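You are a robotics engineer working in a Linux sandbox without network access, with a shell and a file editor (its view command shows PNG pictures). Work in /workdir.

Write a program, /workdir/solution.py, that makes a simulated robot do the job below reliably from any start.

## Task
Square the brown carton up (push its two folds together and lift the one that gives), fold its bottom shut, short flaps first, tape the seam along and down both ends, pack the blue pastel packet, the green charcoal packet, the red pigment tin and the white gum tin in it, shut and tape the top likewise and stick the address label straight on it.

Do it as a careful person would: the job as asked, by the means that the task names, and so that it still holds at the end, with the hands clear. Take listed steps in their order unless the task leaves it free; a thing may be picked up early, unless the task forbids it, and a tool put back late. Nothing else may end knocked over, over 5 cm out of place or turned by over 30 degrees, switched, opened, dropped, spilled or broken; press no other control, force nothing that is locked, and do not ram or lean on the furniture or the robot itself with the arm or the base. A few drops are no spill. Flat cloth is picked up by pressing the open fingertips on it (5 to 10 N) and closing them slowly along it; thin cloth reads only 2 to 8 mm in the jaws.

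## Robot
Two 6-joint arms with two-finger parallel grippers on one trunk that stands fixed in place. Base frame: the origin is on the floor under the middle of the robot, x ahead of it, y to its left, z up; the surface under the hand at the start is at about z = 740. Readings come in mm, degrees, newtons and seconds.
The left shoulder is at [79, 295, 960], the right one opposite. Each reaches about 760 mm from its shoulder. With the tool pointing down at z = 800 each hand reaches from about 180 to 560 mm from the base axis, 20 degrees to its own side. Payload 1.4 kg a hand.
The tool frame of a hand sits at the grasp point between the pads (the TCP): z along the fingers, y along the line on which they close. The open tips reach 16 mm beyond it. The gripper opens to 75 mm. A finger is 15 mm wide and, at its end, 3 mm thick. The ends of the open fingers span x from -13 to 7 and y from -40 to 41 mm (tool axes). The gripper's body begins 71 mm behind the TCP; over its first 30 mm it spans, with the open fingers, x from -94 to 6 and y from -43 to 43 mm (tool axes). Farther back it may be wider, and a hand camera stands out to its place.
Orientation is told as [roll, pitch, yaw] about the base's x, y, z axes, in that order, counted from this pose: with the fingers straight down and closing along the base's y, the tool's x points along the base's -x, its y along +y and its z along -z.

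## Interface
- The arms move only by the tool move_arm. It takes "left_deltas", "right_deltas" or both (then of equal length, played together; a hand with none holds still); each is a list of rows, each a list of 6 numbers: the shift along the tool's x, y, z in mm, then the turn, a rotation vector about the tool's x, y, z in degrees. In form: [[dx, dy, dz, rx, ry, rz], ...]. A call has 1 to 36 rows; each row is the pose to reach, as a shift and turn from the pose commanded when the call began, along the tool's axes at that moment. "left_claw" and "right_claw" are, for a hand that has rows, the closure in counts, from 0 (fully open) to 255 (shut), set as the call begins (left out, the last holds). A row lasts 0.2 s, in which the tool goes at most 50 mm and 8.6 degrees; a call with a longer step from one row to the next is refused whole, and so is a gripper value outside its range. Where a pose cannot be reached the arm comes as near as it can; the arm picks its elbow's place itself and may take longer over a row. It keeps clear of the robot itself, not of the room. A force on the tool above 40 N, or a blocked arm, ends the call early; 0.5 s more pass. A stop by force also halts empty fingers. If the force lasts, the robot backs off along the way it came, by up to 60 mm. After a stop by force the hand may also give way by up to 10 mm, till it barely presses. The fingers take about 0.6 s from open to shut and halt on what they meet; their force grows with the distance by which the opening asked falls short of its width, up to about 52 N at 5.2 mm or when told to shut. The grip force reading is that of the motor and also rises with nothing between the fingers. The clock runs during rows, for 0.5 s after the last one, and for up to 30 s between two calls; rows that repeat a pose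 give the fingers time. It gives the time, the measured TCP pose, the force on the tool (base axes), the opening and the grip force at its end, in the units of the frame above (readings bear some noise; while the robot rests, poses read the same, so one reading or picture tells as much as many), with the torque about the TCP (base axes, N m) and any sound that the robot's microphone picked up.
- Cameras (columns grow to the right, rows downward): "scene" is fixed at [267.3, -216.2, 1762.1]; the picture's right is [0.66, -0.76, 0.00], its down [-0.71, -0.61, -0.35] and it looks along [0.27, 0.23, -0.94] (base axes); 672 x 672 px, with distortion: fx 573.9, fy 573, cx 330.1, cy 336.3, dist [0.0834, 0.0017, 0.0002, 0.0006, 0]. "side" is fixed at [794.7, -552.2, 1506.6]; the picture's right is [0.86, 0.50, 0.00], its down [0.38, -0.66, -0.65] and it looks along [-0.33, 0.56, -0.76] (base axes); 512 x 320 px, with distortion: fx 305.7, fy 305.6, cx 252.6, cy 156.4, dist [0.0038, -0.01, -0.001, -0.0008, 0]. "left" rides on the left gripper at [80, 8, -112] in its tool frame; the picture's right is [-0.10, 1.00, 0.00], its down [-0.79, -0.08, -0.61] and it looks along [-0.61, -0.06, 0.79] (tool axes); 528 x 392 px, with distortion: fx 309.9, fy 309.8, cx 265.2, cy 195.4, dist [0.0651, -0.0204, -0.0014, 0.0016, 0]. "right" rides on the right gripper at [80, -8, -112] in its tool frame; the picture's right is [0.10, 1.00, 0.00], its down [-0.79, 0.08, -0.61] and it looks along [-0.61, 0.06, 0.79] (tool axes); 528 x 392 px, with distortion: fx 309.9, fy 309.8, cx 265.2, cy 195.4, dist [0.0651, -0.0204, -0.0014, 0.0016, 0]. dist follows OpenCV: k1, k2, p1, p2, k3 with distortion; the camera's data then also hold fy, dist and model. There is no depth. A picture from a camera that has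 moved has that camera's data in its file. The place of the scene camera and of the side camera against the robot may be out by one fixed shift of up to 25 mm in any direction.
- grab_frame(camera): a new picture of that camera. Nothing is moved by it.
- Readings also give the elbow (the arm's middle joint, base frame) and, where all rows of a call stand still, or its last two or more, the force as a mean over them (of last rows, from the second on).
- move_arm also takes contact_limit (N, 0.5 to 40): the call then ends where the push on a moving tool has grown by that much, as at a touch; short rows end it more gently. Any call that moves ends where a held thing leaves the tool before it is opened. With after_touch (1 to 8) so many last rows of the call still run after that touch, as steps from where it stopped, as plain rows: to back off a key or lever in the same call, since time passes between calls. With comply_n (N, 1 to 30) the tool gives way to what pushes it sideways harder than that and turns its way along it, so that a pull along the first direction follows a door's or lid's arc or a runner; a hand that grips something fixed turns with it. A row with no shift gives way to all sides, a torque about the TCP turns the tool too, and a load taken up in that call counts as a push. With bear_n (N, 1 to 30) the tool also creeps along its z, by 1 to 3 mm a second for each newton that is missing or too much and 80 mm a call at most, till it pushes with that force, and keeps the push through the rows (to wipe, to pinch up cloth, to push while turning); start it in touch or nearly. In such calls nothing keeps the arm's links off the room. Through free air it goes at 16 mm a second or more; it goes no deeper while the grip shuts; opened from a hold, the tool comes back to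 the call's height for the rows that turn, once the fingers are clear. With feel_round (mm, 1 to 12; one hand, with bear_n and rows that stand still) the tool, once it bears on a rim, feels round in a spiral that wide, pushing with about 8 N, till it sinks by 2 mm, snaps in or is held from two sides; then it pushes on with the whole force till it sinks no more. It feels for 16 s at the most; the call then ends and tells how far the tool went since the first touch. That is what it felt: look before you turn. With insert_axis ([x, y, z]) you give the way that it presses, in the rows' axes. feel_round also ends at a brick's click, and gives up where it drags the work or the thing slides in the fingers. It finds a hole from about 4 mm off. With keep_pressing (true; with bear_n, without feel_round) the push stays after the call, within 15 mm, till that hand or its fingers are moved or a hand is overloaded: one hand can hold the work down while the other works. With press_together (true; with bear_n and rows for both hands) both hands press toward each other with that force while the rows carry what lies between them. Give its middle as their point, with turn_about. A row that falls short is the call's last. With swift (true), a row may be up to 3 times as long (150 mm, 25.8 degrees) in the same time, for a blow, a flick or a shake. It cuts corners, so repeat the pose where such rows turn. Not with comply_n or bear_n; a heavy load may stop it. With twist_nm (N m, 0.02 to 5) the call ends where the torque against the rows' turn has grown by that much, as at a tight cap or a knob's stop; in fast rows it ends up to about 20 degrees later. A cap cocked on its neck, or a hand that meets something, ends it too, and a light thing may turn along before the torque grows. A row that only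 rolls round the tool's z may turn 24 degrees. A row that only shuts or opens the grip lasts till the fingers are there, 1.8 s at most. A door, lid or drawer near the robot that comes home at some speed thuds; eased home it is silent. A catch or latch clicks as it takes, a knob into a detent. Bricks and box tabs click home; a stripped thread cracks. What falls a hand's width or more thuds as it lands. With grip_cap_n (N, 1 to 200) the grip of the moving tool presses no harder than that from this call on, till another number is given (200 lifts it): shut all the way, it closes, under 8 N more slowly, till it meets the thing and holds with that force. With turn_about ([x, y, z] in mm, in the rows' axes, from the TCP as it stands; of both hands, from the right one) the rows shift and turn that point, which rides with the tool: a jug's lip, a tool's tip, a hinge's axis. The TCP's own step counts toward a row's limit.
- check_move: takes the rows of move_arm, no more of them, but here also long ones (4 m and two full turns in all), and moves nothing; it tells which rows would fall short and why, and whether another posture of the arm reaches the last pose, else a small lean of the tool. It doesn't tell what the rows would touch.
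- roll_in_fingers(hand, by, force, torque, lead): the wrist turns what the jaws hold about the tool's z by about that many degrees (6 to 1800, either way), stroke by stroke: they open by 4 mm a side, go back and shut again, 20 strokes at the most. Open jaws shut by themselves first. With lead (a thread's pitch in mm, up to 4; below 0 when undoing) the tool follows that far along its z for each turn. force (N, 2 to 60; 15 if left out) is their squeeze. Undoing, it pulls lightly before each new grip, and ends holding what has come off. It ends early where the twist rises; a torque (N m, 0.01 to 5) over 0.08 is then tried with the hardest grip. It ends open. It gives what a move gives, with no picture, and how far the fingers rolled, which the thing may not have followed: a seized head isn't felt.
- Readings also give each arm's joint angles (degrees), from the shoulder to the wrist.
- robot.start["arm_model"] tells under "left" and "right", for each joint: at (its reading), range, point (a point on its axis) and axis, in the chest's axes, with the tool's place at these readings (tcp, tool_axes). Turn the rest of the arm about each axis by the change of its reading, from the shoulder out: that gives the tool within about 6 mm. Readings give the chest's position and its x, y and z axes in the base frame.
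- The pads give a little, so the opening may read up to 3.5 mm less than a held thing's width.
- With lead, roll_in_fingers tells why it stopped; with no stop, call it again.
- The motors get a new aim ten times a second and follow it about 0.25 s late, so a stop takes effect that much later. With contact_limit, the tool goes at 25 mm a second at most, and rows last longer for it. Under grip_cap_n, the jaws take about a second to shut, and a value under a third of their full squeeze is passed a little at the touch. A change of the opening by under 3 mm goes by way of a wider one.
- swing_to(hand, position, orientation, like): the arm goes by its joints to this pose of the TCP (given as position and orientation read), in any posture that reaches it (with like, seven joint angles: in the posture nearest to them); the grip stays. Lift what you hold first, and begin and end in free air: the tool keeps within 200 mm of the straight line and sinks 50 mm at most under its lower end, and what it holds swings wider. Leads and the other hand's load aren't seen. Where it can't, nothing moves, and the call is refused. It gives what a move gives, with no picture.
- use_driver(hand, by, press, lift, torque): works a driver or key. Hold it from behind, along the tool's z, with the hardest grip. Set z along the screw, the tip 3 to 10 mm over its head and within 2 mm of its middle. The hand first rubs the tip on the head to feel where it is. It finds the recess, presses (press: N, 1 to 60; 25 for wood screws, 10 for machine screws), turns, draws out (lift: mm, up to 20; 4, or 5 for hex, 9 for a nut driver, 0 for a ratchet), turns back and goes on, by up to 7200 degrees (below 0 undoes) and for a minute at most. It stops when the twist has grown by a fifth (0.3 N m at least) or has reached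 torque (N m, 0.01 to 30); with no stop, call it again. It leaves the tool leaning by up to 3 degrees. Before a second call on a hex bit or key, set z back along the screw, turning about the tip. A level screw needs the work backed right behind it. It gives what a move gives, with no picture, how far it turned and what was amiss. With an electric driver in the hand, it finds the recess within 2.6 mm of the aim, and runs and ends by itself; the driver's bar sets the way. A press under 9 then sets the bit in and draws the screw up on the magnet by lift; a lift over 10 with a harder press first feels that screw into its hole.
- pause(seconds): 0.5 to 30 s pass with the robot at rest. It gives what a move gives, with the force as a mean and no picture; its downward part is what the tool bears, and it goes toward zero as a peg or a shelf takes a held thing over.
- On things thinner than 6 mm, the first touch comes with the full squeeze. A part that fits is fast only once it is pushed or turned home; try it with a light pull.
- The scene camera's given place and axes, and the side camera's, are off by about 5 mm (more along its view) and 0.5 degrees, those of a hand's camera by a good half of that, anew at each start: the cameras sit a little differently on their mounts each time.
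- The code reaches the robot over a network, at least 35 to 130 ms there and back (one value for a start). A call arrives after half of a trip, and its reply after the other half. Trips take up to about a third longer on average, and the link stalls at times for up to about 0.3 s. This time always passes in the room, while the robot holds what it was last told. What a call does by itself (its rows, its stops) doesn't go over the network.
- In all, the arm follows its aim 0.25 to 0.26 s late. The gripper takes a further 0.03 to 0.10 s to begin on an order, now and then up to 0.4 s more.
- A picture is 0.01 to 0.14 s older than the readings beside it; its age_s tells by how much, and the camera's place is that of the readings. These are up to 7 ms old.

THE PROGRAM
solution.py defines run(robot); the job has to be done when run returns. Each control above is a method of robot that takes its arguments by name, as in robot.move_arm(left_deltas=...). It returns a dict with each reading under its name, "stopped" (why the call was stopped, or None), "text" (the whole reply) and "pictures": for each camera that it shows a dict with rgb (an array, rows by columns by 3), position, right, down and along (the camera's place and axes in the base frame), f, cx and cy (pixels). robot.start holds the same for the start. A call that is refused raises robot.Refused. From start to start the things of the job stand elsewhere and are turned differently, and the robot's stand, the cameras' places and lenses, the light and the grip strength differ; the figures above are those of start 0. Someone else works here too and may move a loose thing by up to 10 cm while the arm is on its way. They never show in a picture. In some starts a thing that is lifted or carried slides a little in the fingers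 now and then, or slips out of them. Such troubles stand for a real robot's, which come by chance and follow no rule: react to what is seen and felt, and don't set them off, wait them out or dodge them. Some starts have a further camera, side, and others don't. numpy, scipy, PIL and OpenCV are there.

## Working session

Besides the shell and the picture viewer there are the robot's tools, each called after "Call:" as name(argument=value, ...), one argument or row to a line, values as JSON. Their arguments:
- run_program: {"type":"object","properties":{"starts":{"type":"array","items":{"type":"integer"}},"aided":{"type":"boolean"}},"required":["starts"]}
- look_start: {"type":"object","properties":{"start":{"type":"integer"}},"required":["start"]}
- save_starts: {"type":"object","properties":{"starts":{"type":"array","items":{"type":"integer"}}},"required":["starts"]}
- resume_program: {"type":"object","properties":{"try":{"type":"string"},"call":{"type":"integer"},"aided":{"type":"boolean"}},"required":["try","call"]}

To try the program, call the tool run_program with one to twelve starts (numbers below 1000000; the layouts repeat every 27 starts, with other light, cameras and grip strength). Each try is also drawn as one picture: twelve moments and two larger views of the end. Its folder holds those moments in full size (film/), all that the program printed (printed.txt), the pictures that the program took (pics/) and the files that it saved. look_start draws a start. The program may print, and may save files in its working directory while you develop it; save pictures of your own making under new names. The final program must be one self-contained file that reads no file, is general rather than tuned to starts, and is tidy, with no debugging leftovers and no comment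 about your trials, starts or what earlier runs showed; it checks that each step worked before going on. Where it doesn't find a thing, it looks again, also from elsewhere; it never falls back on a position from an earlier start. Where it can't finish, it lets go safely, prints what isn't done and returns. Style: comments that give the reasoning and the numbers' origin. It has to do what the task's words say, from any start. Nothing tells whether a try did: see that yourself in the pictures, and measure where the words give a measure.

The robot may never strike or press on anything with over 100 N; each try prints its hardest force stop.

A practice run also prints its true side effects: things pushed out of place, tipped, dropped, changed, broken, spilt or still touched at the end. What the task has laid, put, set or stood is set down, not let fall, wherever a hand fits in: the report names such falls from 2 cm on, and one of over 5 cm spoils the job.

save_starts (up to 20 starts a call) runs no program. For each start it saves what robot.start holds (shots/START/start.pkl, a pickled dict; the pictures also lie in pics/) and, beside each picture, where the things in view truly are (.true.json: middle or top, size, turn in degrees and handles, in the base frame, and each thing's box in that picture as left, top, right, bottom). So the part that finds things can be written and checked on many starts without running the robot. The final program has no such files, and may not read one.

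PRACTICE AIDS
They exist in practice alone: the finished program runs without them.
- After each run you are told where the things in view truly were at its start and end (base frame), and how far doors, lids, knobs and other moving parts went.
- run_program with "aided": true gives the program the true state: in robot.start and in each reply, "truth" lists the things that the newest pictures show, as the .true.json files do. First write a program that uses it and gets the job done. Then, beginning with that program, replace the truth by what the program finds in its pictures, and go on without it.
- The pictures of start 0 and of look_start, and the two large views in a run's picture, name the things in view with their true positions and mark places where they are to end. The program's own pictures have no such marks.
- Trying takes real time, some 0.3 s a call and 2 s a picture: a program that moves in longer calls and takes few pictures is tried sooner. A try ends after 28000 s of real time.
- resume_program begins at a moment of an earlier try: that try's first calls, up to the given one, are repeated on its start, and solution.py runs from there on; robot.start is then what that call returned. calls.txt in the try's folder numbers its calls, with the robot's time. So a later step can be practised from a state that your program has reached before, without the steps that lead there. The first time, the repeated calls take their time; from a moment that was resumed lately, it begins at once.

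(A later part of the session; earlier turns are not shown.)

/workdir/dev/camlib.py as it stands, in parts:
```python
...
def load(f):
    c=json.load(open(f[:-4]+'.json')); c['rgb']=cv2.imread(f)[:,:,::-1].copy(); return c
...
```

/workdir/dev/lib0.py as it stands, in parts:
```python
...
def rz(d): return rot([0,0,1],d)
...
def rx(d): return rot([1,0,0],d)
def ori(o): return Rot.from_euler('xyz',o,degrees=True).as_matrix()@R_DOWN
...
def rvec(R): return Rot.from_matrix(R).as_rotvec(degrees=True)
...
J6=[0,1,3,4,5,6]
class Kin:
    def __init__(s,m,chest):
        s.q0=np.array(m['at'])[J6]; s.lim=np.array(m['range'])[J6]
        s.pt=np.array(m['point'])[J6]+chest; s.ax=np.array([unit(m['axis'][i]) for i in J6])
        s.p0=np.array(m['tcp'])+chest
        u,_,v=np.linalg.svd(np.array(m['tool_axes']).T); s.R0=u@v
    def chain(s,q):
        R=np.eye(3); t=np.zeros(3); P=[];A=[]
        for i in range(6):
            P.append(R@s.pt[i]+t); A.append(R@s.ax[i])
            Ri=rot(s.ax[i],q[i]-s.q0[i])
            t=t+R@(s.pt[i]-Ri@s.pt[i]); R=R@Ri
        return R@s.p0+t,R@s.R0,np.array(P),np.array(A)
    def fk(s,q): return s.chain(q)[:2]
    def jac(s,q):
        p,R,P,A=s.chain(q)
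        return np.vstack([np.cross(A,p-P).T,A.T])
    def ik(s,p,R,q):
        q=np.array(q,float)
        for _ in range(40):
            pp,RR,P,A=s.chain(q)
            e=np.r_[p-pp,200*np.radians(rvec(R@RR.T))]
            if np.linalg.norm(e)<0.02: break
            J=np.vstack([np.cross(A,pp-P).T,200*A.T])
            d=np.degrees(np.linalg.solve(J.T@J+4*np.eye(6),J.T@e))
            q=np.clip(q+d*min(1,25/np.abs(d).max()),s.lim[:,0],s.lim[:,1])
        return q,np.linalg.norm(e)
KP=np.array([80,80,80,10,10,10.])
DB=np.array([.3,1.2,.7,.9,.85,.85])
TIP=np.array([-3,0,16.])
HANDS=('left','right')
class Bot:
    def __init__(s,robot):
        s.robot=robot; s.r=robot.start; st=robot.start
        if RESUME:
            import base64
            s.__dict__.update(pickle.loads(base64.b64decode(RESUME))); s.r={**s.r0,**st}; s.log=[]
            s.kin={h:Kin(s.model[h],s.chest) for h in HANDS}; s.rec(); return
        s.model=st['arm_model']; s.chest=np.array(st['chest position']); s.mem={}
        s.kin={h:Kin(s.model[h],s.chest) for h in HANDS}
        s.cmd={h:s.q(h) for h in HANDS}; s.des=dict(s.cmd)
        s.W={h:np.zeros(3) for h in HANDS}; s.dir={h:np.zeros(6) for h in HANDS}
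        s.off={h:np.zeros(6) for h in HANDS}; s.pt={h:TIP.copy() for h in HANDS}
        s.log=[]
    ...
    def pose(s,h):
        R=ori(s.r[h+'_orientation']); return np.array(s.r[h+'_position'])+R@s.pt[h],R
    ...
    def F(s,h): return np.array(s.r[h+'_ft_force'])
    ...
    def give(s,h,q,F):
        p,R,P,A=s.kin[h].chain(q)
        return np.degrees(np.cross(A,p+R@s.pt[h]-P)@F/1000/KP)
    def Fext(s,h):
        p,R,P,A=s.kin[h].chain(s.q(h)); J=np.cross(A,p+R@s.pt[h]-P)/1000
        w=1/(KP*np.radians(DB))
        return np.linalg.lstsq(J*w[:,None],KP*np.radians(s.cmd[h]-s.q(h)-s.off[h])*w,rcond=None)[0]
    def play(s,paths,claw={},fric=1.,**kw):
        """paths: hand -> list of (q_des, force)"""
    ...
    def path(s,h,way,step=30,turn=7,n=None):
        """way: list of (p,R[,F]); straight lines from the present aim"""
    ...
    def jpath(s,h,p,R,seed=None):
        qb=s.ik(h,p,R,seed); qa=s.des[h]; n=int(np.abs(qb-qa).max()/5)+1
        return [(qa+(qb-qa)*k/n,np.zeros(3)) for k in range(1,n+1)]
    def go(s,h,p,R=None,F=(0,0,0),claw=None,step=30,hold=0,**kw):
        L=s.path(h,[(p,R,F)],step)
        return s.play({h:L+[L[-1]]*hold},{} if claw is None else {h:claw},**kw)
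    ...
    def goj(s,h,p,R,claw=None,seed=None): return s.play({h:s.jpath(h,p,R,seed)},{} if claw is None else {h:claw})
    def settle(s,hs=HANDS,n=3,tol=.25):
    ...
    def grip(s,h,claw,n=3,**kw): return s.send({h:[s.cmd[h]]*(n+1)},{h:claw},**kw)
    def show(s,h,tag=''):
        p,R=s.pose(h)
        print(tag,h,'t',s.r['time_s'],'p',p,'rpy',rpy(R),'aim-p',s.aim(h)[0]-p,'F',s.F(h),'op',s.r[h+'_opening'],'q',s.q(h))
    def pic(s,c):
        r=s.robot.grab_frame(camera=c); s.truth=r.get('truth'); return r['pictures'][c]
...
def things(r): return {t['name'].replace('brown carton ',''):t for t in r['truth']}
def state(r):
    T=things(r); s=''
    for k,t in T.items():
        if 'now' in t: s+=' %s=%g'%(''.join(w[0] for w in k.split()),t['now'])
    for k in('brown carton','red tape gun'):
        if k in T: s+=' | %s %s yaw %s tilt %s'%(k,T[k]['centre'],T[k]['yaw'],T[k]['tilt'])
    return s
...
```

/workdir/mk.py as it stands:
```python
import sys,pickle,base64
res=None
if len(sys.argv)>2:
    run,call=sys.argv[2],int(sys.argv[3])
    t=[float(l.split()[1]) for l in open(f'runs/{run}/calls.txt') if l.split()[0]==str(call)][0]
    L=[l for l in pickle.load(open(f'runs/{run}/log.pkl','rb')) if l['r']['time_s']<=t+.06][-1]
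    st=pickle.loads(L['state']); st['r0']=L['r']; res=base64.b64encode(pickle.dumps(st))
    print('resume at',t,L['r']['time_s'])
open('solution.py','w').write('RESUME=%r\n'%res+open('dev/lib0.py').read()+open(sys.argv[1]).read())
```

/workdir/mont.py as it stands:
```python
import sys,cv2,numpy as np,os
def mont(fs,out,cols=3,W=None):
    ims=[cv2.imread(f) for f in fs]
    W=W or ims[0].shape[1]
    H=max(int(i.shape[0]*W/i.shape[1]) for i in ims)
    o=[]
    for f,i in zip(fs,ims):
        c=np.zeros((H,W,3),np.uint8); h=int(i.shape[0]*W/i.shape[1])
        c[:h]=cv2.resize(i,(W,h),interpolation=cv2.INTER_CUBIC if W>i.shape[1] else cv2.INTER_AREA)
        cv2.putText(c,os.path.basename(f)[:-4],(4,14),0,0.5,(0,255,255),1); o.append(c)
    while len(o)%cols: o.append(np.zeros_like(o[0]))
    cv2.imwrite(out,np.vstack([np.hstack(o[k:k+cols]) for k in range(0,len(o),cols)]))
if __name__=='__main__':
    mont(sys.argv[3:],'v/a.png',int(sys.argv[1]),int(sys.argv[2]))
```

```bash
cd /workdir; python3 - <<'E'
s=open('/workdir/dev/lib0.py').read()
a=s.index('class Kin:'); b=s.index('KP=np.array')
new='''LIM=np.array([[-148,173],[-88,118],[2,175],[-88,88],[2,178],[-118,118.]])
def _rx(t): c,s=np.cos(t),np.sin(t); return np.array([[1,0,0],[0,c,-s],[0,s,c]])
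def _ry(t): c,s=np.cos(t),np.sin(t); return np.array([[c,0,s],[0,1,0],[-s,0,c]])
def _rz(t): c,s=np.cos(t),np.sin(t); return np.array([[c,-s,0],[s,c,0],[0,0,1]])
class Kin:
    lim=LIM
    def __init__(s,h,*a):
        s.s=1 if h=='right' else -1; s.base=np.array([60,-300.*s.s,960])
    def chain(s,q):
        a=np.radians(q); R1=_rz(s.s*a[0]); er=R1[:,0]; et=R1[:,1]; ez=R1[:,2]
        d=lambda t: np.sin(t)*er+np.cos(t)*ez
        sh=s.base+20*er; el=sh+264*d(a[1]); w4=el+252.25*d(a[1]+a[2]-np.radians(13.76))
        be=a[1]+a[2]+a[3]; w5=w4+74*d(be); R4=R1@_ry(be); R=R4@_rx(s.s*(a[4]-np.pi/2))@_rz(s.s*a[5])
        return w5+R@[44,0,166.3],R,np.array([s.base,sh,el,w4,w5,w5]),np.array([s.s*ez,et,et,et,s.s*R4[:,0],s.s*R[:,2]])
    def fk(s,q): return s.chain(q)[:2]
    def jac(s,q):
        p,R,P,A=s.chain(q)
        return np.vstack([np.cross(A,p-P).T,A.T])
    def solve(s,p,R):
        """joints and margin in degrees (below 0: out of reach)"""
        w=p-R@[44,0,166.3]-s.base; psi=np.arctan2(w[1],w[0]); Q=_rz(-psi)@R
        a=np.arcsin(np.clip(-Q[1,2],-1,1)); be=np.arctan2(Q[0,2],Q[2,2])
        if be<-np.pi/3: be+=2*np.pi
        c=np.arctan2(Q[1,0],Q[1,1])
        r=np.hypot(w[0],w[1])-20-74*np.sin(be); z=w[2]-74*np.cos(be); D=np.hypot(r,z)
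        ce=(D*D-264**2-252.25**2)/(2*264*252.25); e=np.arccos(np.clip(ce,-1,1))
        j2=np.arctan2(r,z)-np.arctan2(252.25*np.sin(e),264+252.25*np.cos(e))
        q=np.degrees([s.s*psi,j2,e,0,s.s*a,s.s*c]); q[2]+=13.76; q[4]+=90; q[3]=np.degrees(be)-q[1]-q[2]
        return q,min((q-LIM[:,0]).min(),(LIM[:,1]-q).min(),(512-D)/2)
    def ik(s,p,R,q=None):
        q,m=s.solve(p,R); return np.clip(q,LIM[:,0],LIM[:,1]),max(0,-m)*10
'''
s=s[:a]+new+s[b:]
s=s.replace("Kin(s.model[h],s.chest)","Kin(h)")
open('/workdir/dev/lib0.py','w').write(s)
E
python3 - <<'E'
import sys; sys.path.insert(0,'dev')
from lib0 import *
for L in pickle.load(open('runs/004_start0/log.pkl','rb'))[3::8]:
    r=L['r']
    for h in HANDS:
        k=Kin(h); q=np.array(r[h+'_joint angles'])[J6]; p,R=k.fk(q)
        print(p-r[h+'_position'],rvec(R@ori(r[h+'_orientation']).T),k.solve(p,R)[0]-q)
k=Kin('right')
# gun grasp: tool pitched toward the nose
for t in (30,45):
  G=np.eye(3); Rg=ori([0,-t,0])      # tool in gun frame
  pg=np.array([-195,38,-5.])
  for X,Y,yaw in((450,-100,0),(500,-100,0),(450,-50,20),(500,0,30)):
    for top in (930,845):
      out=[]
      for s_,dz,phi in((-132,-50,-5),(-132,12,0),(0,12,25),(132,12,50),(132,-55,60)):
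        Rn=np.array([[0,0,-1],[0,-1,0],[-1,0,0.]])   # gun axes, nose down
        Rw=rz(yaw)@rx(-phi)@Rn; pw=np.array([X,Y,top+dz])+rz(yaw)@[0,s_,0]
        q,m=k.solve(pw+Rw@pg,Rw@Rg); out.append('%4.0f(%d)'%(m,np.argmin(np.minimum(q-LIM[:,0],LIM[:,1]-q))+1))
      print(t,X,Y,yaw,top,*out,q,k.chain(q)[2][3])
E
```

```text
[0.2 0.1 0.3] [ 0.  -0.1 -0.1] [-0. -0.  0.  0.  0. -0.]
[-0.   0.1  0. ] [0. 0. 0.] [ 0. -0.  0.  0.  0.  0.]
[ 0.2  0.1 -0.1] [-0.1  0.  -0. ] [-0.  0.  0. -0.  0. -0.]
[-0.1  0.1  0.4] [ 0.  0. -0.] [ 0. -0.  0.  0.  0.  0.]
[0.2 0.  0.4] [ 0.  -0.1 -0. ] [0. 0. 0. 0. 0. 0.]
[ 0.3 -0.3  0.1] [ 0.  -0.1 -0. ] [-0.  0. -0.  0.  0. -0.]
[-0.1  0.3  0.1] [ 0.1  0.1 -0. ] [-0.  0. -0. -0.  0. -0.]
[-0.   0.1 -0.1] [0.  0.1 0.1] [-0. -0.  0.  0.  0. -0.]
[ 0.3  0.4 -0. ] [-0.  0.  0.] [ 0. -0. -0.  0.  0. -0.]
[-0.1  0.3 -0.3] [ 0. -0.  0.] [ 0. -0.  0. -0.  0.  0.]
30 450 -100 0 930  -57(6)  -58(6)  -49(6)  -29(6)  -34(6) [  66.3   76.    13.8  101.1  165.3 -142.2] [ 269.6  176.8 1085.1]
30 450 -100 0 845  -57(6)  -58(6)  -49(6)  -29(6)  -27(6) [  66.3   84.4   13.8   92.7  165.3 -142.2] [ 274.8  188.6 1010.8]
30 500 -100 0 930  -57(6)  -59(6)  -55(6)  -43(6)  -42(6) [  61.8   75.9   13.8   84.1  165.4 -159.8] [ 305.8  159.  1085.9]
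30 500 -100 0 845  -57(6)  -59(6)  -55(6)  -43(6)  -42(6) [  61.8   84.3   13.8   75.8  165.4 -159.8] [ 312.   170.4 1011.6]
30 450 -50 20 930  -58(6)  -55(6)  -57(6)  -61(6)  -59(6) [ 75.4  51.8  58.9  41.  163.5 177.2] [ 180.1  162.5 1093.1]
30 450 -50 20 845  -58(6)  -55(6)  -57(6)  -61(6)  -59(6) [ 75.4  57.8  67.6  26.3 163.5 177.2] [ 180.1  162.5 1008.1]
30 500 0 30 930  -55(6)  -52(6)  -48(6)  -43(6)  -34(6) [ 74.3  47.5  71.1   9.6 156.1 152.3] [ 184.3  141.4 1073.7]
30 500 0 30 845  -55(6)  -52(6)  -48(6)  -43(6)  -34(6) [ 74.3  55.4  77.1  -4.3 156.1 152.3] [184.3 141.4 988.7]
45 450 -100 0 930  -58(6)  -57(6)  -32(6)  -65(4)  -69(4) [  66.1   76.9   13.8  127.1  153.4 -116.9] [ 271.5  178.2 1076.7]
45 450 -100 0 845  -58(6)  -57(6)  -32(6)  -50(4)  -63(4) [  66.1   84.4   13.8  119.6  153.4 -116.9] [ 275.9  188.2 1010.3]
45 500 -100 0 930  -58(6)  -58(6)  -39(6)  -72(4)  -77(4) [  62.    76.8   13.8  120.   155.8 -124.9] [ 305.5  161.3 1078.1]
45 500 -100 0 845  -58(6)  -58(6)  -39(6)  -57(4)  -70(4) [  62.    84.1   13.8  112.7  155.8 -124.9] [ 310.6  170.9 1013.4]
45 450 -50 20 930  -53(6)  -53(6)  -54(6)  -31(6)  -33(4) [  76.1   74.    13.8  110.   158.2 -138.7] [ 184.3  201.1 1102.3]
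45 450 -50 20 845  -53(6)  -53(6)  -54(6)  -28(6)  -24(6) [  76.1   82.4   13.8  101.6  158.2 -138.7] [ 188.   216.1 1028.3]
45 500 0 30 930  -50(6)  -49(6)  -57(6)  -51(6)  -49(6) [  75.7   72.8   13.8   84.4  159.  -167.4] [ 187.   197.2 1112.6]
45 500 0 30 845  -50(6)  -49(6)  -57(6)  -51(6)  -49(6) [  75.7   81.6   13.8   75.6  159.  -167.4] [ 191.3  214.3 1035. ]
```

```bash
cd /workdir; cat > dev/s1.py <<'E'
import sys; sys.path.insert(0,'dev')
from lib0 import *
k=Kin('right')
Rn=np.array([[0,0,-1],[0,-1,0],[-1,0,0.]])
res=[]
for flip in(0,1):
 for t in (-30,0,15,30,45,60):
  Rg=ori([0,-t,0])@rz(180*flip); pg=np.array([-195,38,-5.])
  best={}
  for X in range(340,541,50):
   for Y in range(-350,51,50):
    for yaw in range(-180,180,15):
      ms=[]
      for top in (930,845):
        mm=99
        for s_,dz,phi in((-132,-40,0),(-132,12,0),(0,12,25),(132,12,50),(132,-50,55)):
            Rw=rz(yaw)@rx(-phi)@Rn; pw=np.array([X,Y,top+dz])+rz(yaw)@[0,s_,0]
            q,m=k.solve(pw+Rw@pg,Rw@Rg); mm=min(mm,m)
            if mm<-10: break
        ms.append(mm)
      for key,m in(('both',min(ms)),('low',ms[1])):
        best.setdefault(key,[]).append((round(m),X,Y,yaw))
  for key in best: print(flip,t,key,sum(b[0]>8 for b in best[key]),sorted(best[key])[::-1][:4])
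E
python3 dev/s1.py
```

```text
0 -30 both 0 [(-11, 340, 50, 105), (-12, 540, -200, 60), (-13, 540, -300, 45), (-14, 490, -50, 75)]
0 -30 low 0 [(-11, 340, 50, 105), (-12, 540, -200, 60), (-12, 490, -150, 75), (-13, 540, -300, 45)]
0 0 both 0 [(-32, 390, -250, -60), (-32, 390, -350, -75), (-32, 340, -100, -30), (-32, 340, -150, -45)]
0 0 low 0 [(-11, 390, -150, -45), (-11, 340, -250, -75), (-12, 440, -250, -60), (-12, 440, -350, -75)]
0 15 both 0 [(-10, 490, -350, 45), (-11, 390, -200, 60), (-11, 390, -300, 45), (-11, 340, -50, 90)]
0 15 low 0 [(-8, 340, -200, 75), (-10, 540, -350, -90), (-10, 490, -350, 45), (-10, 390, -50, -30)]
0 30 both 0 [(-10, 490, -150, 60), (-10, 390, -50, 75), (-11, 490, -250, 45), (-11, 390, -150, -30)]
0 30 low 0 [(-5, 340, -250, 60), (-10, 490, -100, -60), (-10, 490, -150, 60), (-10, 440, -250, 75)]
0 45 both 0 [(-10, 490, -100, 60), (-11, 490, -200, 45), (-11, 390, 0, 75), (-11, 390, -250, 30)]
0 45 low 0 [(-3, 340, -250, 60), (-3, 340, -300, 45), (-9, 340, -200, 75), (-10, 540, 0, -60)]
0 60 both 0 [(-10, 340, 0, 75), (-12, 490, -100, -30), (-12, 340, -150, 45), (-12, 340, -200, 75)]
0 60 low 0 [(-8, 340, -250, 60), (-8, 340, -300, 45), (-10, 490, -150, -75), (-10, 440, -200, 60)]
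1 -30 both 0 [(-2, 540, 50, 45), (-8, 540, 0, 45), (-10, 540, 50, 30), (-10, 490, 0, 60)]
1 -30 low 0 [(-2, 540, 50, 45), (-8, 540, 0, 45), (-10, 540, 50, 30), (-10, 490, 0, 60)]
1 0 both 106 [(34, 490, 0, 30), (33, 540, -100, 15), (32, 540, 0, 30), (31, 540, -50, 30)]
1 0 low 111 [(39, 540, 0, 30), (34, 490, 0, 30), (33, 540, -100, 15), (32, 440, 50, 30)]
1 15 both 133 [(38, 540, -250, 15), (37, 440, -50, 45), (36, 540, -350, 0), (36, 490, -150, 30)]
1 15 low 168 [(43, 490, 0, 45), (42, 540, -150, 30), (41, 490, 50, 45), (40, 540, -100, 30)]
1 30 both 65 [(24, 490, -250, 15), (24, 340, 0, 60), (23, 490, -350, 0), (23, 440, -200, 30)]
1 30 low 134 [(31, 490, -350, 15), (31, 390, 50, 60), (30, 490, -250, 30), (30, 390, 0, 60)]
1 45 both 0 [(7, 390, -250, 30), (4, 390, -350, 15), (3, 440, -300, 15), (3, 390, -100, 45)]
1 45 low 51 [(23, 440, -200, 30), (23, 340, 0, 60), (23, 340, -50, 60), (22, 440, -150, 30)]
1 60 both 0 [(-10, 340, 0, 60), (-11, 340, 50, 30), (-12, 440, -250, 30), (-12, 440, -350, 15)]
1 60 low 0 [(8, 340, -100, 60), (6, 390, -150, 45), (6, 390, -300, 30), (6, 340, -150, 60)]
```

```bash
cd /workdir
cat > dev/e4.py <<'E'
RN=np.array([[0,0,-1],[0,-1,0],[-1,0,0.]])
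def main(b):
    G=np.array([424,-536,769.])+rz(10)@[141.5,-50.5,0]
    Rg=ori([0,-15,0])@rz(180); pg=np.array([-190,33.5,-4.])
    b.pt['right']=np.zeros(3)
    P=G+rz(10)@pg
    for yaw in range(10,60):
        if Kin('right').solve(P,rz(yaw)@Rg)[1]>4: break
    print('yaw',yaw); R=rz(yaw)@Rg
    b.goj('right',P+90*Z,R,claw=0); b.go('right',P+40*Z); b.settle('right'); b.pic('right')
    b.go('right',P); b.show('right')
    b.grip('right',255,5); b.show('right'); print(state(b.r))
    b.pic('right')
    b.go('right',P+120*Z,F=4*Z); b.show('right'); b.pic('right'); print(state(dict(truth=b.truth)), things(dict(truth=b.truth)).get('red tape gun'))
    b.pt['right']=Rg.T@-pg
    b.mem.update(Rg=Rg)
    Rw=rz(10)@rx(-25)@RN
    L=b.jpath('right',np.array([450,-330,850.]),Rw@Rg); b.play({'right':[(q,0*Z) for q,_ in L]})
    b.show('right'); b.settle('right'); b.show('right'); print(b.off)
    b.pt['left']=np.zeros(3)
    b.goj('left',[470,-60,830],rz(-90)@ori([0,-35,0])); b.show('left')
    b.pic('left'); print(things(dict(truth=b.truth)).get('red tape gun')); b.pic('side'); b.pic('scene')
E
python3 mk.py dev/e4.py
```

```text
(no output)
```

Call:
run_program(
  starts=[4],
  aided=true,
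)

```text
start 4: the program ran to its end; ended at 34 s after 20 calls; force stops 0; side effects: parcel gun is still touched; picture: runs/009_start4/film.png
truly, at the start (base frame, mm): brown carton middle [355.0, -145.0, 742.0], turned -89.0 degrees; blue pastel packet middle [486.0, 71.0, 752.0], turned -93.0 degrees; brown carton inside top [310.0, -146.0, 828.0], turned -89.0 degrees; green charcoal packet middle [288.0, 132.0, 751.0], turned 124.0 degrees; red pigment tin middle [557.0, -44.0, 761.0], turned 37.0 degrees; white gum tin middle [394.0, 92.0, 758.0], turned -105.0 degrees; address label middle [606.0, 139.0, 815.0], turned -104.0 degrees; brown carton left wall middle [354.0, -110.0, 749.0], turned to 2.0 degrees (shut 90.0, open 0.0); brown carton back wall middle [359.0, -314.0, 752.0], turned to 178.0 degrees (shut 90.0, open 0.0); brown carton front bottom flap middle [261.0, -147.0, 742.0], turned to 0.0 degrees (shut 90.0, open 0.0); brown carton left bottom flap middle [264.0, -111.0, 749.0], turned to 0.0 degrees (shut 90.0, open 0.0); brown carton back bottom flap middle [265.0, -316.0, 752.0], turned to 0.0 degrees (shut 90.0, open 0.0); brown carton front top flap middle [449.0, -143.0, 742.0], turned to 0.0 degrees (shut 90.0, open 0.0); brown carton left top flap middle [444.0, -108.0, 749.0], turned to 0.0 degrees (shut 90.0, open 0.0); brown carton right wall middle [359.0, -350.0, 745.0], turned to 2.0 degrees (shut 90.0, open 0.0); brown carton back top flap middle [452.0, -312.0, 752.0], turned to 0.0 degrees (shut 90.0, open 0.0)
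truly, at the end (base frame, mm): brown carton middle [355.0, -145.0, 742.0], turned -89.0 degrees; blue pastel packet middle [486.0, 71.0, 752.0], turned -93.0 degrees; brown carton inside top [310.0, -146.0, 828.0], turned -89.0 degrees; green charcoal packet middle [288.0, 132.0, 751.0], turned 124.0 degrees; red pigment tin middle [557.0, -44.0, 761.0], turned 37.0 degrees; white gum tin middle [394.0, 92.0, 758.0], turned -105.0 degrees; address label middle [606.0, 139.0, 815.0], turned -104.0 degrees; red tape gun middle [444.0, -323.0, 1008.0], turned -76.0 degrees; brown carton left top flap middle [444.0, -108.0, 749.0], turned to 0.0 degrees (shut 90.0, open 0.0); brown carton front top flap middle [449.0, -143.0, 742.0], turned to 0.0 degrees (shut 90.0, open 0.0); brown carton left wall middle [354.0, -110.0, 749.0], turned to 2.0 degrees (shut 90.0, open 0.0); brown carton left bottom flap middle [264.0, -111.0, 749.0], turned to 0.0 degrees (shut 90.0, open 0.0); brown carton front bottom flap middle [261.0, -147.0, 742.0], turned to 0.0 degrees (shut 90.0, open 0.0); brown carton back top flap middle [452.0, -312.0, 752.0], turned to 0.0 degrees (shut 90.0, open 0.0); label feeder middle [631.0, 133.0, 777.0], turned -104.0 degrees; brown carton back wall middle [359.0, -314.0, 752.0], turned to 178.0 degrees (shut 90.0, open 0.0)
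truly, parts that move: brown carton left wall turns from 90 (shut) to 0 (open) degrees: 2 at the start, 2 to 2 on the way, 2 at the end; brown carton back wall turns from 90 (shut) to 0 (open) degrees: 178 at the start, 178 to 178 on the way, 178 at the end; brown carton front bottom flap turns from 90 (shut) to 0 (open) degrees: 0 at the start, 0 to 0 on the way, 0 at the end; brown carton left bottom flap turns from 90 (shut) to 0 (open) degrees: 0 at the start, 0 to 0 on the way, 0 at the end; brown carton back bottom flap turns from 90 (shut) to 0 (open) degrees: 0 at the start, 0 to 0 on the way, 0 at the end; brown carton front top flap turns from 90 (shut) to 0 (open) degrees: 0 at the start, 0 to 0 on the way, 0 at the end; brown carton left top flap turns from 90 (shut) to 0 (open) degrees: 0 at the start, 0 to 0 on the way, 0 at the end; brown carton right wall turns from 90 (shut) to 0 (open) degrees: 2 at the start, 2 to 2 on the way, 2 at the end
yaw 17
 right t 14.7 p [ 374.5 -557.4  762.1] rpy [  -1.6   14.5 -163.7] aim-p [ 4.7 -3.8  2.9] F [-0.1  0.4  0.7] op 75.0 q [-50.6  39.1 109.9  26.7  76.  113.5]
 right t 16.8 p [ 379.2 -562.8  763.7] rpy [  -0.2   15.5 -163.8] aim-p [-0.   1.6  1.3] F [1.1 0.  3. ] op 21.8 q [-50.6  39.1 109.9  25.   75.7 113.9]
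 rw=2 rtf=-0 rbf=-0 bw=178 btf=0 bbf=0 ftf=0 fbf=0 | brown carton [355.0, -145.0, 742.0] yaw -89.0 tilt 0 | red tape gun [419.0, -518.0, 770.0] yaw 22.0 tilt 1
 right t 18.6 p [ 379.6 -566.3  884.1] rpy [   1.5   14.7 -163.5] aim-p [-0.4  5.1  0.9] F [-0.5  0.2 -5.1] op 21.8 q [-50.3  24.1 101.4  47.1  77.1 114.2]
 rw=2 rtf=-0 rbf=-0 bw=178 btf=0 bbf=0 ftf=0 fbf=0 | brown carton [355.0, -145.0, 742.0] yaw -89.0 tilt 0 | red tape gun [416.0, -521.0, 886.0] yaw 21.0 tilt 2 {'name': 'red tape gun', 'centre': [416.0, -521.0, 886.0], 'size': [307.0, 125.0, 58.0], 'yaw': 21.0, 'tilt': 2, 'foot_top_z': [851.0, 921.0], 'handles': [[335.0, -571.0, 889.0]]}
 right t 25.1 p [ 413.3 -320.8  816.2] rpy [-46.1 -59.4  54.5] aim-p [36.7 -9.2 33.8] F [ 2.8 -0.5 -1.6] op 21.8 q [  7.2 -21.5 143.6 -11.4  92.9 -22. ]
 right t 28.6 p [ 452.6 -330.2  853.7] rpy [-62.4 -61.4  68.6] aim-p [-2.6  0.2 -3.7] F [ 0.2 -1.3 -6.9] op 21.8 q [  7.4 -22.4 142.8 -17.6  94.  -24.9]
{'left': array([0., 0., 0., 0., 0., 0.]), 'right': array([ 0. , -0.8, -2.1, -6. ,  0.7, -1.6])}
 left t 33.6 p [467.6 -59.9 827.8] rpy [ -0.4 -34.5 -89.6] aim-p [ 2.4 -0.1  2.2] F [-6.6  3.8  0.3] op 75.0 q [ 36.5  54.3  62.2  41.5  62.8 -47.9]
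{'name': 'red tape gun', 'centre': [444.0, -323.0, 1008.0], 'size': [307.0, 125.0, 58.0], 'yaw': -76.0, 'tilt': 92, 'foot_top_z': [843.0, 1173.0], 'handles': [[431.0, -262.0, 1080.0]]}
```

```bash
cd /workdir; R=$(ls -d runs/* | tail -1); python3 mont.py 3 600 $(ls $R/pics/*.png | grep -v /000_ )
```

```text
(no output)
```

View /workdir/v/a.png

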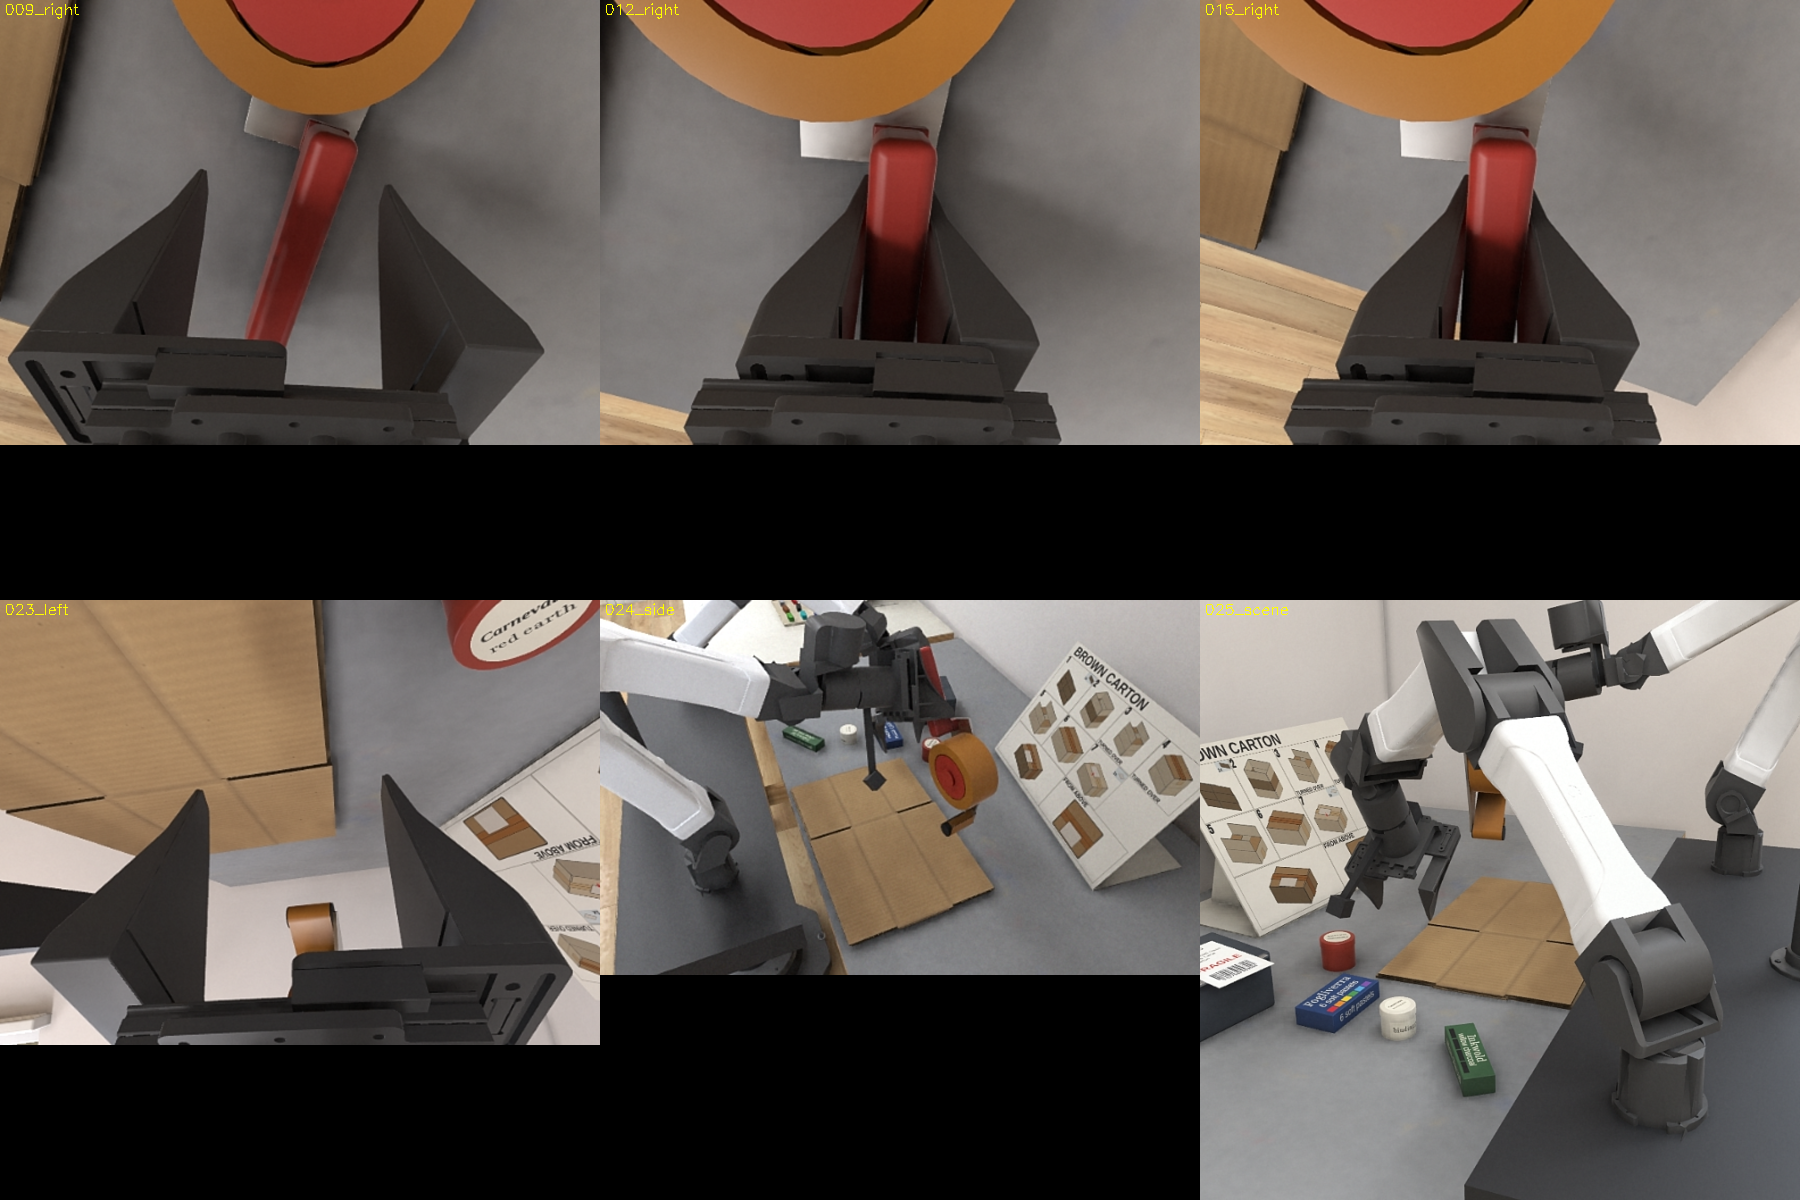

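```bash
cd /workdir; tail -4 runs/009_start4/calls.txt; python3 - <<'E'
s=open('/workdir/dev/lib0.py').read()
s=s.replace("""        return np.degrees(np.cross(A,p+R@s.pt[h]-P)@F/1000/KP)
""","""        w,c=s.mem.get('load'+h,(0,np.zeros(3)))
        return np.degrees((np.cross(A,p+R@s.pt[h]-P)@F+w*np.cross(A,p+R@c-P)[:,2])/1000/KP)
""")
s=s.replace("KP*np.radians(s.cmd[h]-s.q(h)-s.off[h])*w","KP*np.radians(s.cmd[h]-s.q(h)-s.off[h]-s.give(h,s.q(h),np.zeros(3)))*w")
open('/workdir/dev/lib0.py','w').write(s)
E
cat > dev/e5.py <<'E'
RN=np.array([[0,0,-1],[0,-1,0],[-1,0,0.]])
def main(b):
    Rg=b.mem['Rg']; pg=np.array([-190,33.5,-4.])
    b.mem['loadright']=(3.9,Rg.T@(np.array([-130,48,0])-pg)); b.off['right']*=0
    def pr(tag,pic=True):
        p,R=b.pose('right'); G=R@Rg.T
        g=things(b.r).get('red tape gun',{})
        print(tag,b.r['time_s'],'roller',p,'phi %.0f'%np.degrees(np.arcsin(-G[1,0])),'F',b.F('right'),'Fx',b.Fext('right'),g.get('centre'),g.get('handles'),things(b.r).get('brown carton',{}).get('centre'),[l for l in b.r['text'].split('\n') if 'sound' in l or 'hear' in l])
        if pic: b.pic('left'); b.pic('side')
    def g(y,z,phi,F=(0,0,0),**kw): b.go('right',[440,y,z],rx(-phi)@RN@Rg,F,**kw)
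    b.pt['left']=TIP.copy()
    RL=rz(-65)@ori([0,-35,0])
    b.go('left',[330,-120,790],RL); b.go('left',[330,-120,750],RL,-8*Z)
    g(-400,800,25); b.settle('right'); pr('above')
    g(-400,766,25,-6*Z,step=10); pr('down')
    for y in (-370,-330,-290): g(y,766,25,-6*Z,step=10); pr('roll',y==-290)
    g(-290,790,25,step=10); pr('lift')
    for phi in (0,-20,-40,-55): g(-290,790,phi); pr('tilt')
    g(-270,830,-55,step=10); pr('away')
    g(-270,880,0,step=10); pr('away')
E
python3 mk.py dev/e5.py 009_start4 17
```

```text
17 33.6 s move_arm
18 33.7 s grab_frame
19 33.9 s grab_frame
20 34.0 s grab_frame
resume at 33.6 33.6
```

Call:
resume_program(
  try="009_start4",
  call=17,
  aided=true,
)

```text
start 4: the program ran to its end; ended at 61 s after 37 calls; force stops 0; side effects: parcel left bottom is still touched; parcel gun is still touched; picture: runs/010_start4/film.png
truly, at the start (base frame, mm): brown carton middle [355.0, -145.0, 742.0], turned -89.0 degrees; blue pastel packet middle [486.0, 71.0, 752.0], turned -93.0 degrees; brown carton inside top [310.0, -146.0, 828.0], turned -89.0 degrees; green charcoal packet middle [288.0, 132.0, 751.0], turned 124.0 degrees; red pigment tin middle [557.0, -44.0, 761.0], turned 37.0 degrees; white gum tin middle [394.0, 92.0, 758.0], turned -105.0 degrees; address label middle [606.0, 139.0, 815.0], turned -104.0 degrees; brown carton left wall middle [354.0, -110.0, 749.0], turned to 2.0 degrees (shut 90.0, open 0.0); brown carton back wall middle [359.0, -314.0, 752.0], turned to 178.0 degrees (shut 90.0, open 0.0); brown carton front bottom flap middle [261.0, -147.0, 742.0], turned to 0.0 degrees (shut 90.0, open 0.0); brown carton left bottom flap middle [264.0, -111.0, 749.0], turned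 to 0.0 degrees (shut 90.0, open 0.0); brown carton back bottom flap middle [265.0, -316.0, 752.0], turned to 0.0 degrees (shut 90.0, open 0.0); brown carton front top flap middle [449.0, -143.0, 742.0], turned to 0.0 degrees (shut 90.0, open 0.0); brown carton left top flap middle [444.0, -108.0, 749.0], turned to 0.0 degrees (shut 90.0, open 0.0); brown carton right wall middle [359.0, -350.0, 745.0], turned to 2.0 degrees (shut 90.0, open 0.0); brown carton back top flap middle [452.0, -312.0, 752.0], turned to 0.0 degrees (shut 90.0, open 0.0)
truly, at the end (base frame, mm): brown carton middle [356.0, -147.0, 742.0], turned -89.0 degrees; blue pastel packet middle [486.0, 71.0, 752.0], turned -93.0 degrees; brown carton inside top [311.0, -148.0, 828.0], turned -89.0 degrees; green charcoal packet middle [288.0, 132.0, 751.0], turned 124.0 degrees; red pigment tin middle [557.0, -44.0, 761.0], turned 37.0 degrees; white gum tin middle [394.0, 92.0, 758.0], turned -105.0 degrees; address label middle [606.0, 139.0, 815.0], turned -104.0 degrees; brown carton left bottom flap middle [265.0, -114.0, 748.0], turned to 0.3 degrees (shut 90.0, open 0.0); brown carton left wall middle [355.0, -112.0, 749.0], turned to 2.0 degrees (shut 90.0, open 0.0); brown carton front bottom flap middle [262.0, -149.0, 742.0], turned to 0.0 degrees (shut 90.0, open 0.0); red tape gun middle [432.0, -323.0, 1020.0], turned -70.0 degrees; brown carton left top flap middle [445.0, -110.0, 749.0], turned to 0.0 degrees (shut 90.0, open 0.0); brown carton front top flap middle [449.0, -145.0, 742.0], turned to 0.0 degrees (shut 90.0, open 0.0); brown carton back wall middle [359.0, -317.0, 752.0], turned to 178.0 degrees (shut 90.0, open 0.0); brown carton back bottom flap middle [265.0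, -319.0, 752.0], turned to 0.0 degrees (shut 90.0, open 0.0); brown carton right bottom flap middle [270.0, -354.0, 745.0], turned to 0.0 degrees (shut 90.0, open 0.0)
truly, parts that move: brown carton left wall turns from 90 (shut) to 0 (open) degrees: 2 at the start, 2 to 2 on the way, 2 at the end; brown carton back wall turns from 90 (shut) to 0 (open) degrees: 178 at the start, 178 to 178 on the way, 178 at the end; brown carton front bottom flap turns from 90 (shut) to 0 (open) degrees: 0 at the start, 0 to 0 on the way, 0 at the end; brown carton left bottom flap turns from 90 (shut) to 0 (open) degrees: 0 at the start, 0 to 0.3 on the way, 0.3 at the end; brown carton back bottom flap turns from 90 (shut) to 0 (open) degrees: 0 at the start, 0 to 0 on the way, 0 at the end; brown carton front top flap turns from 90 (shut) to 0 (open) degrees: 0 at the start, 0 to 0 on the way, 0 at the end; brown carton left top flap turns from 90 (shut) to 0 (open) degrees: 0 at the start, 0 to 0 on the way, 0 at the end; brown carton right wall turns from 90 (shut) to 0 (open) degrees: 2 at the start, 2 to 2 on the way, 2 at the end
above 41.4 roller [ 443.7 -399.7  804.7] phi 25 F [ 3.4 -0.6 -5.1] Fx [ 0.3 -0.2 -1.4] [434.0, -392.0, 959.0] [[431.0, -331.0, 1031.0]] [355.0, -145.0, 742.0] []
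down 43.1 roller [ 428.6 -397.1  756.4] phi 25 F [-0.2  0.2  3.7] Fx [ 3.7 -1.4 -9.1] [429.0, -390.0, 913.0] [[428.0, -328.0, 985.0]] [355.0, -145.0, 742.0] []
roll 44.9 roller [ 426.9 -370.9  756.3] phi 25 F [-3.2 -0.1  2.1] Fx [ 0.5  0.  -6.2] [427.0, -362.0, 913.0] [[427.0, -300.0, 984.0]] [355.0, -145.0, 742.0] []
roll 46.4 roller [ 427.8 -334.7  756.4] phi 26 F [-3.  -1.8  1.2] Fx [-3.7  2.  -0.8] [428.0, -326.0, 912.0] [[428.0, -263.0, 984.0]] [355.0, -145.0, 742.0] []
roll 47.9 roller [ 426.5 -297.5  756.5] phi 26 F [-2.5 -3.4 -0.5] Fx [-4.4  2.4  0.5] [428.0, -287.0, 912.0] [[428.0, -224.0, 983.0]] [355.0, -145.0, 742.0] []
lift 49.4 roller [ 441.6 -285.4  793.1] phi 23 F [ 0.  -0.3 -6.3] Fx [-5.7  1.6  6.2] [433.0, -282.0, 948.0] [[430.0, -223.0, 1022.0]] [355.0, -146.0, 742.0] []
tilt 51.1 roller [ 444.8 -301.   792.1] phi 1 F [ 0.2 -0.6 -2.5] Fx [ 1.9  1.5 -2.2] [436.0, -355.0, 936.0] [[434.0, -327.0, 1027.0]] [355.0, -146.0, 742.0] []
tilt 52.7 roller [ 430.  -293.8  777.8] phi -20 F [-1.9  0.4 -4.7] Fx [-3.2 -1.5  7.6] [427.0, -393.0, 891.0] [[428.0, -400.0, 986.0]] [355.0, -146.0, 742.0] []
tilt 54.2 roller [ 436.5 -290.4  782.4] phi -40 F [-2.3  1.8 -3.8] Fx [-1.9 -2.8  5.7] [432.0, -421.0, 853.0] [[431.0, -460.0, 940.0]] [355.0, -146.0, 742.0] []
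tilt 55.8 roller [ 444.  -292.6  803. ] phi -54 F [-4.3  0.8  2.4] Fx [-1.1 -1.   0.1] [440.0, -436.0, 840.0] [[435.0, -496.0, 914.0]] [355.0, -146.0, 742.0] []
away 57.7 roller [ 441.9 -270.   834.5] phi -55 F [ 1.2 -3.1 -6.7] Fx [ 1.2  1.5 -0.9] [437.0, -415.0, 869.0] [[434.0, -475.0, 942.0]] [355.0, -146.0, 742.0] []
away 60.6 roller [ 440.2 -254.1  884. ] phi -2 F [-0.2 -0.1 -7.3] Fx [-3.7 -2.6  3.5] [435.0, -314.0, 1023.0] [[429.0, -292.0, 1115.0]] [356.0, -147.0, 742.0] []
```

```bash
cd /workdir; R=$(ls -d runs/* | tail -1); python3 mont.py 4 480 $(ls $R/pics/*side.png | grep -v /000_ )
```

```text
(no output)
```

View /workdir/v/a.png

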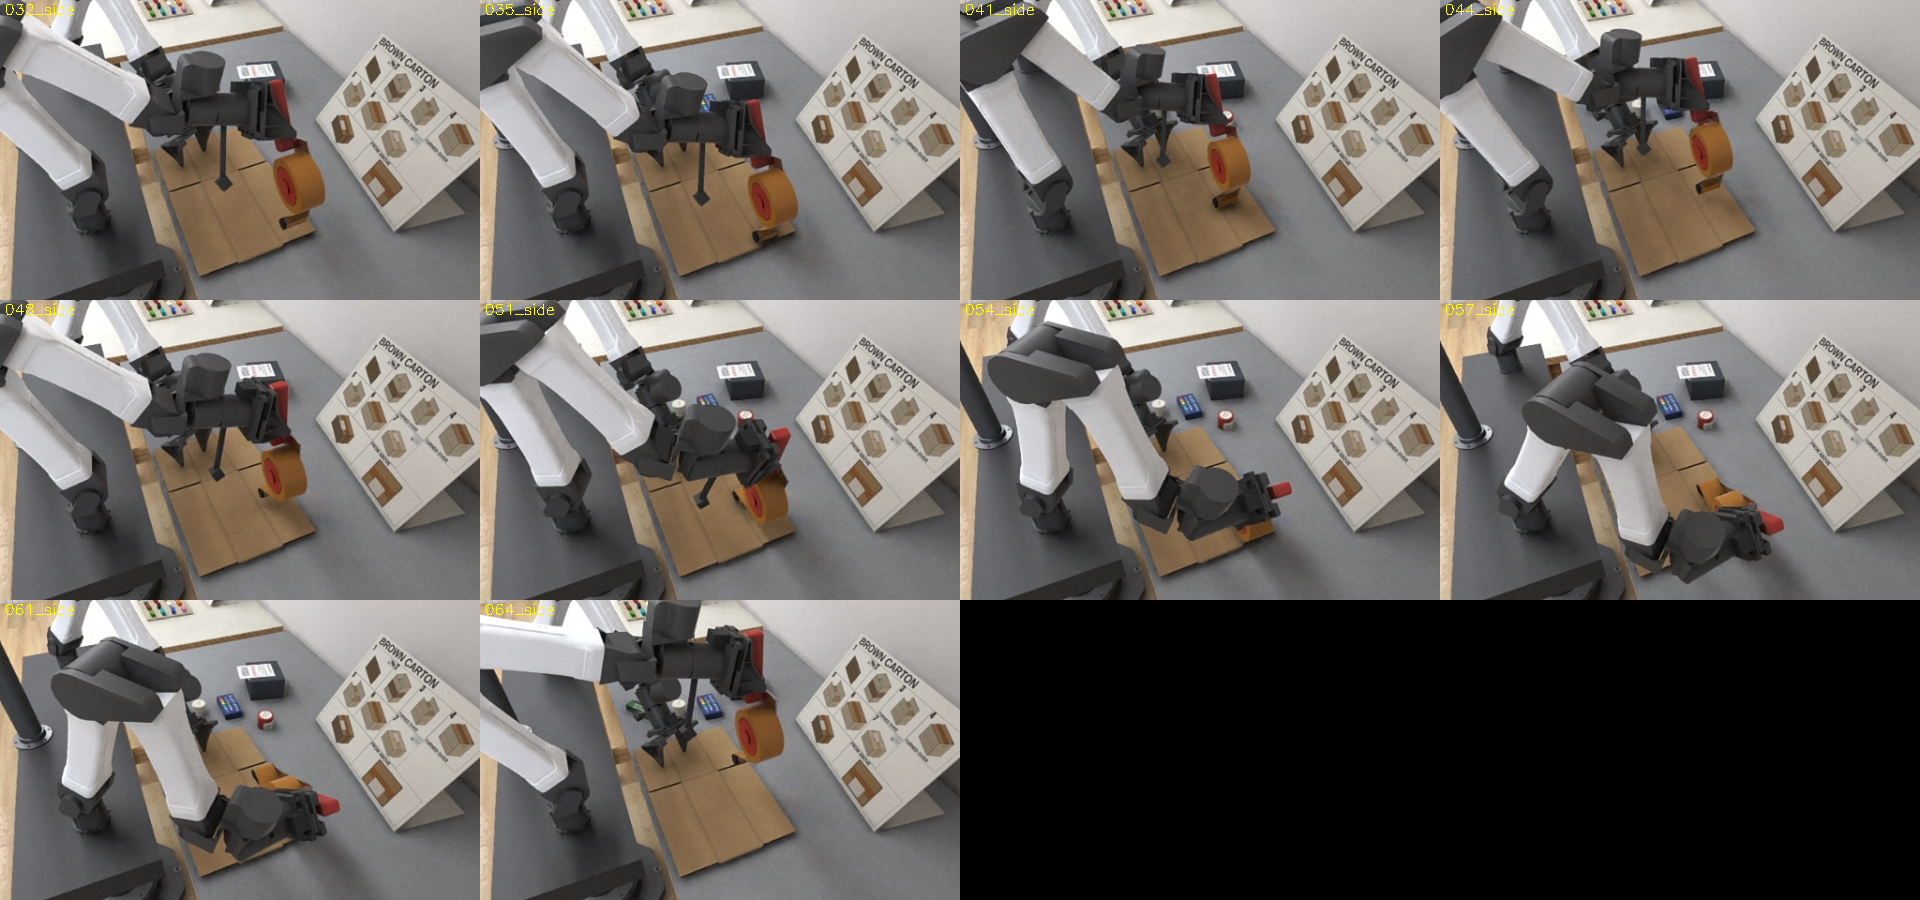

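```bash
cd /workdir; R=runs/010_start4; python3 mont.py 3 640 $(ls $R/pics/*left.png | grep -v /000_ | sed -n '3p;4p;5p;7p;8p;10p'); ls $R/pics/*left.png | wc -l
```

```text
10
```

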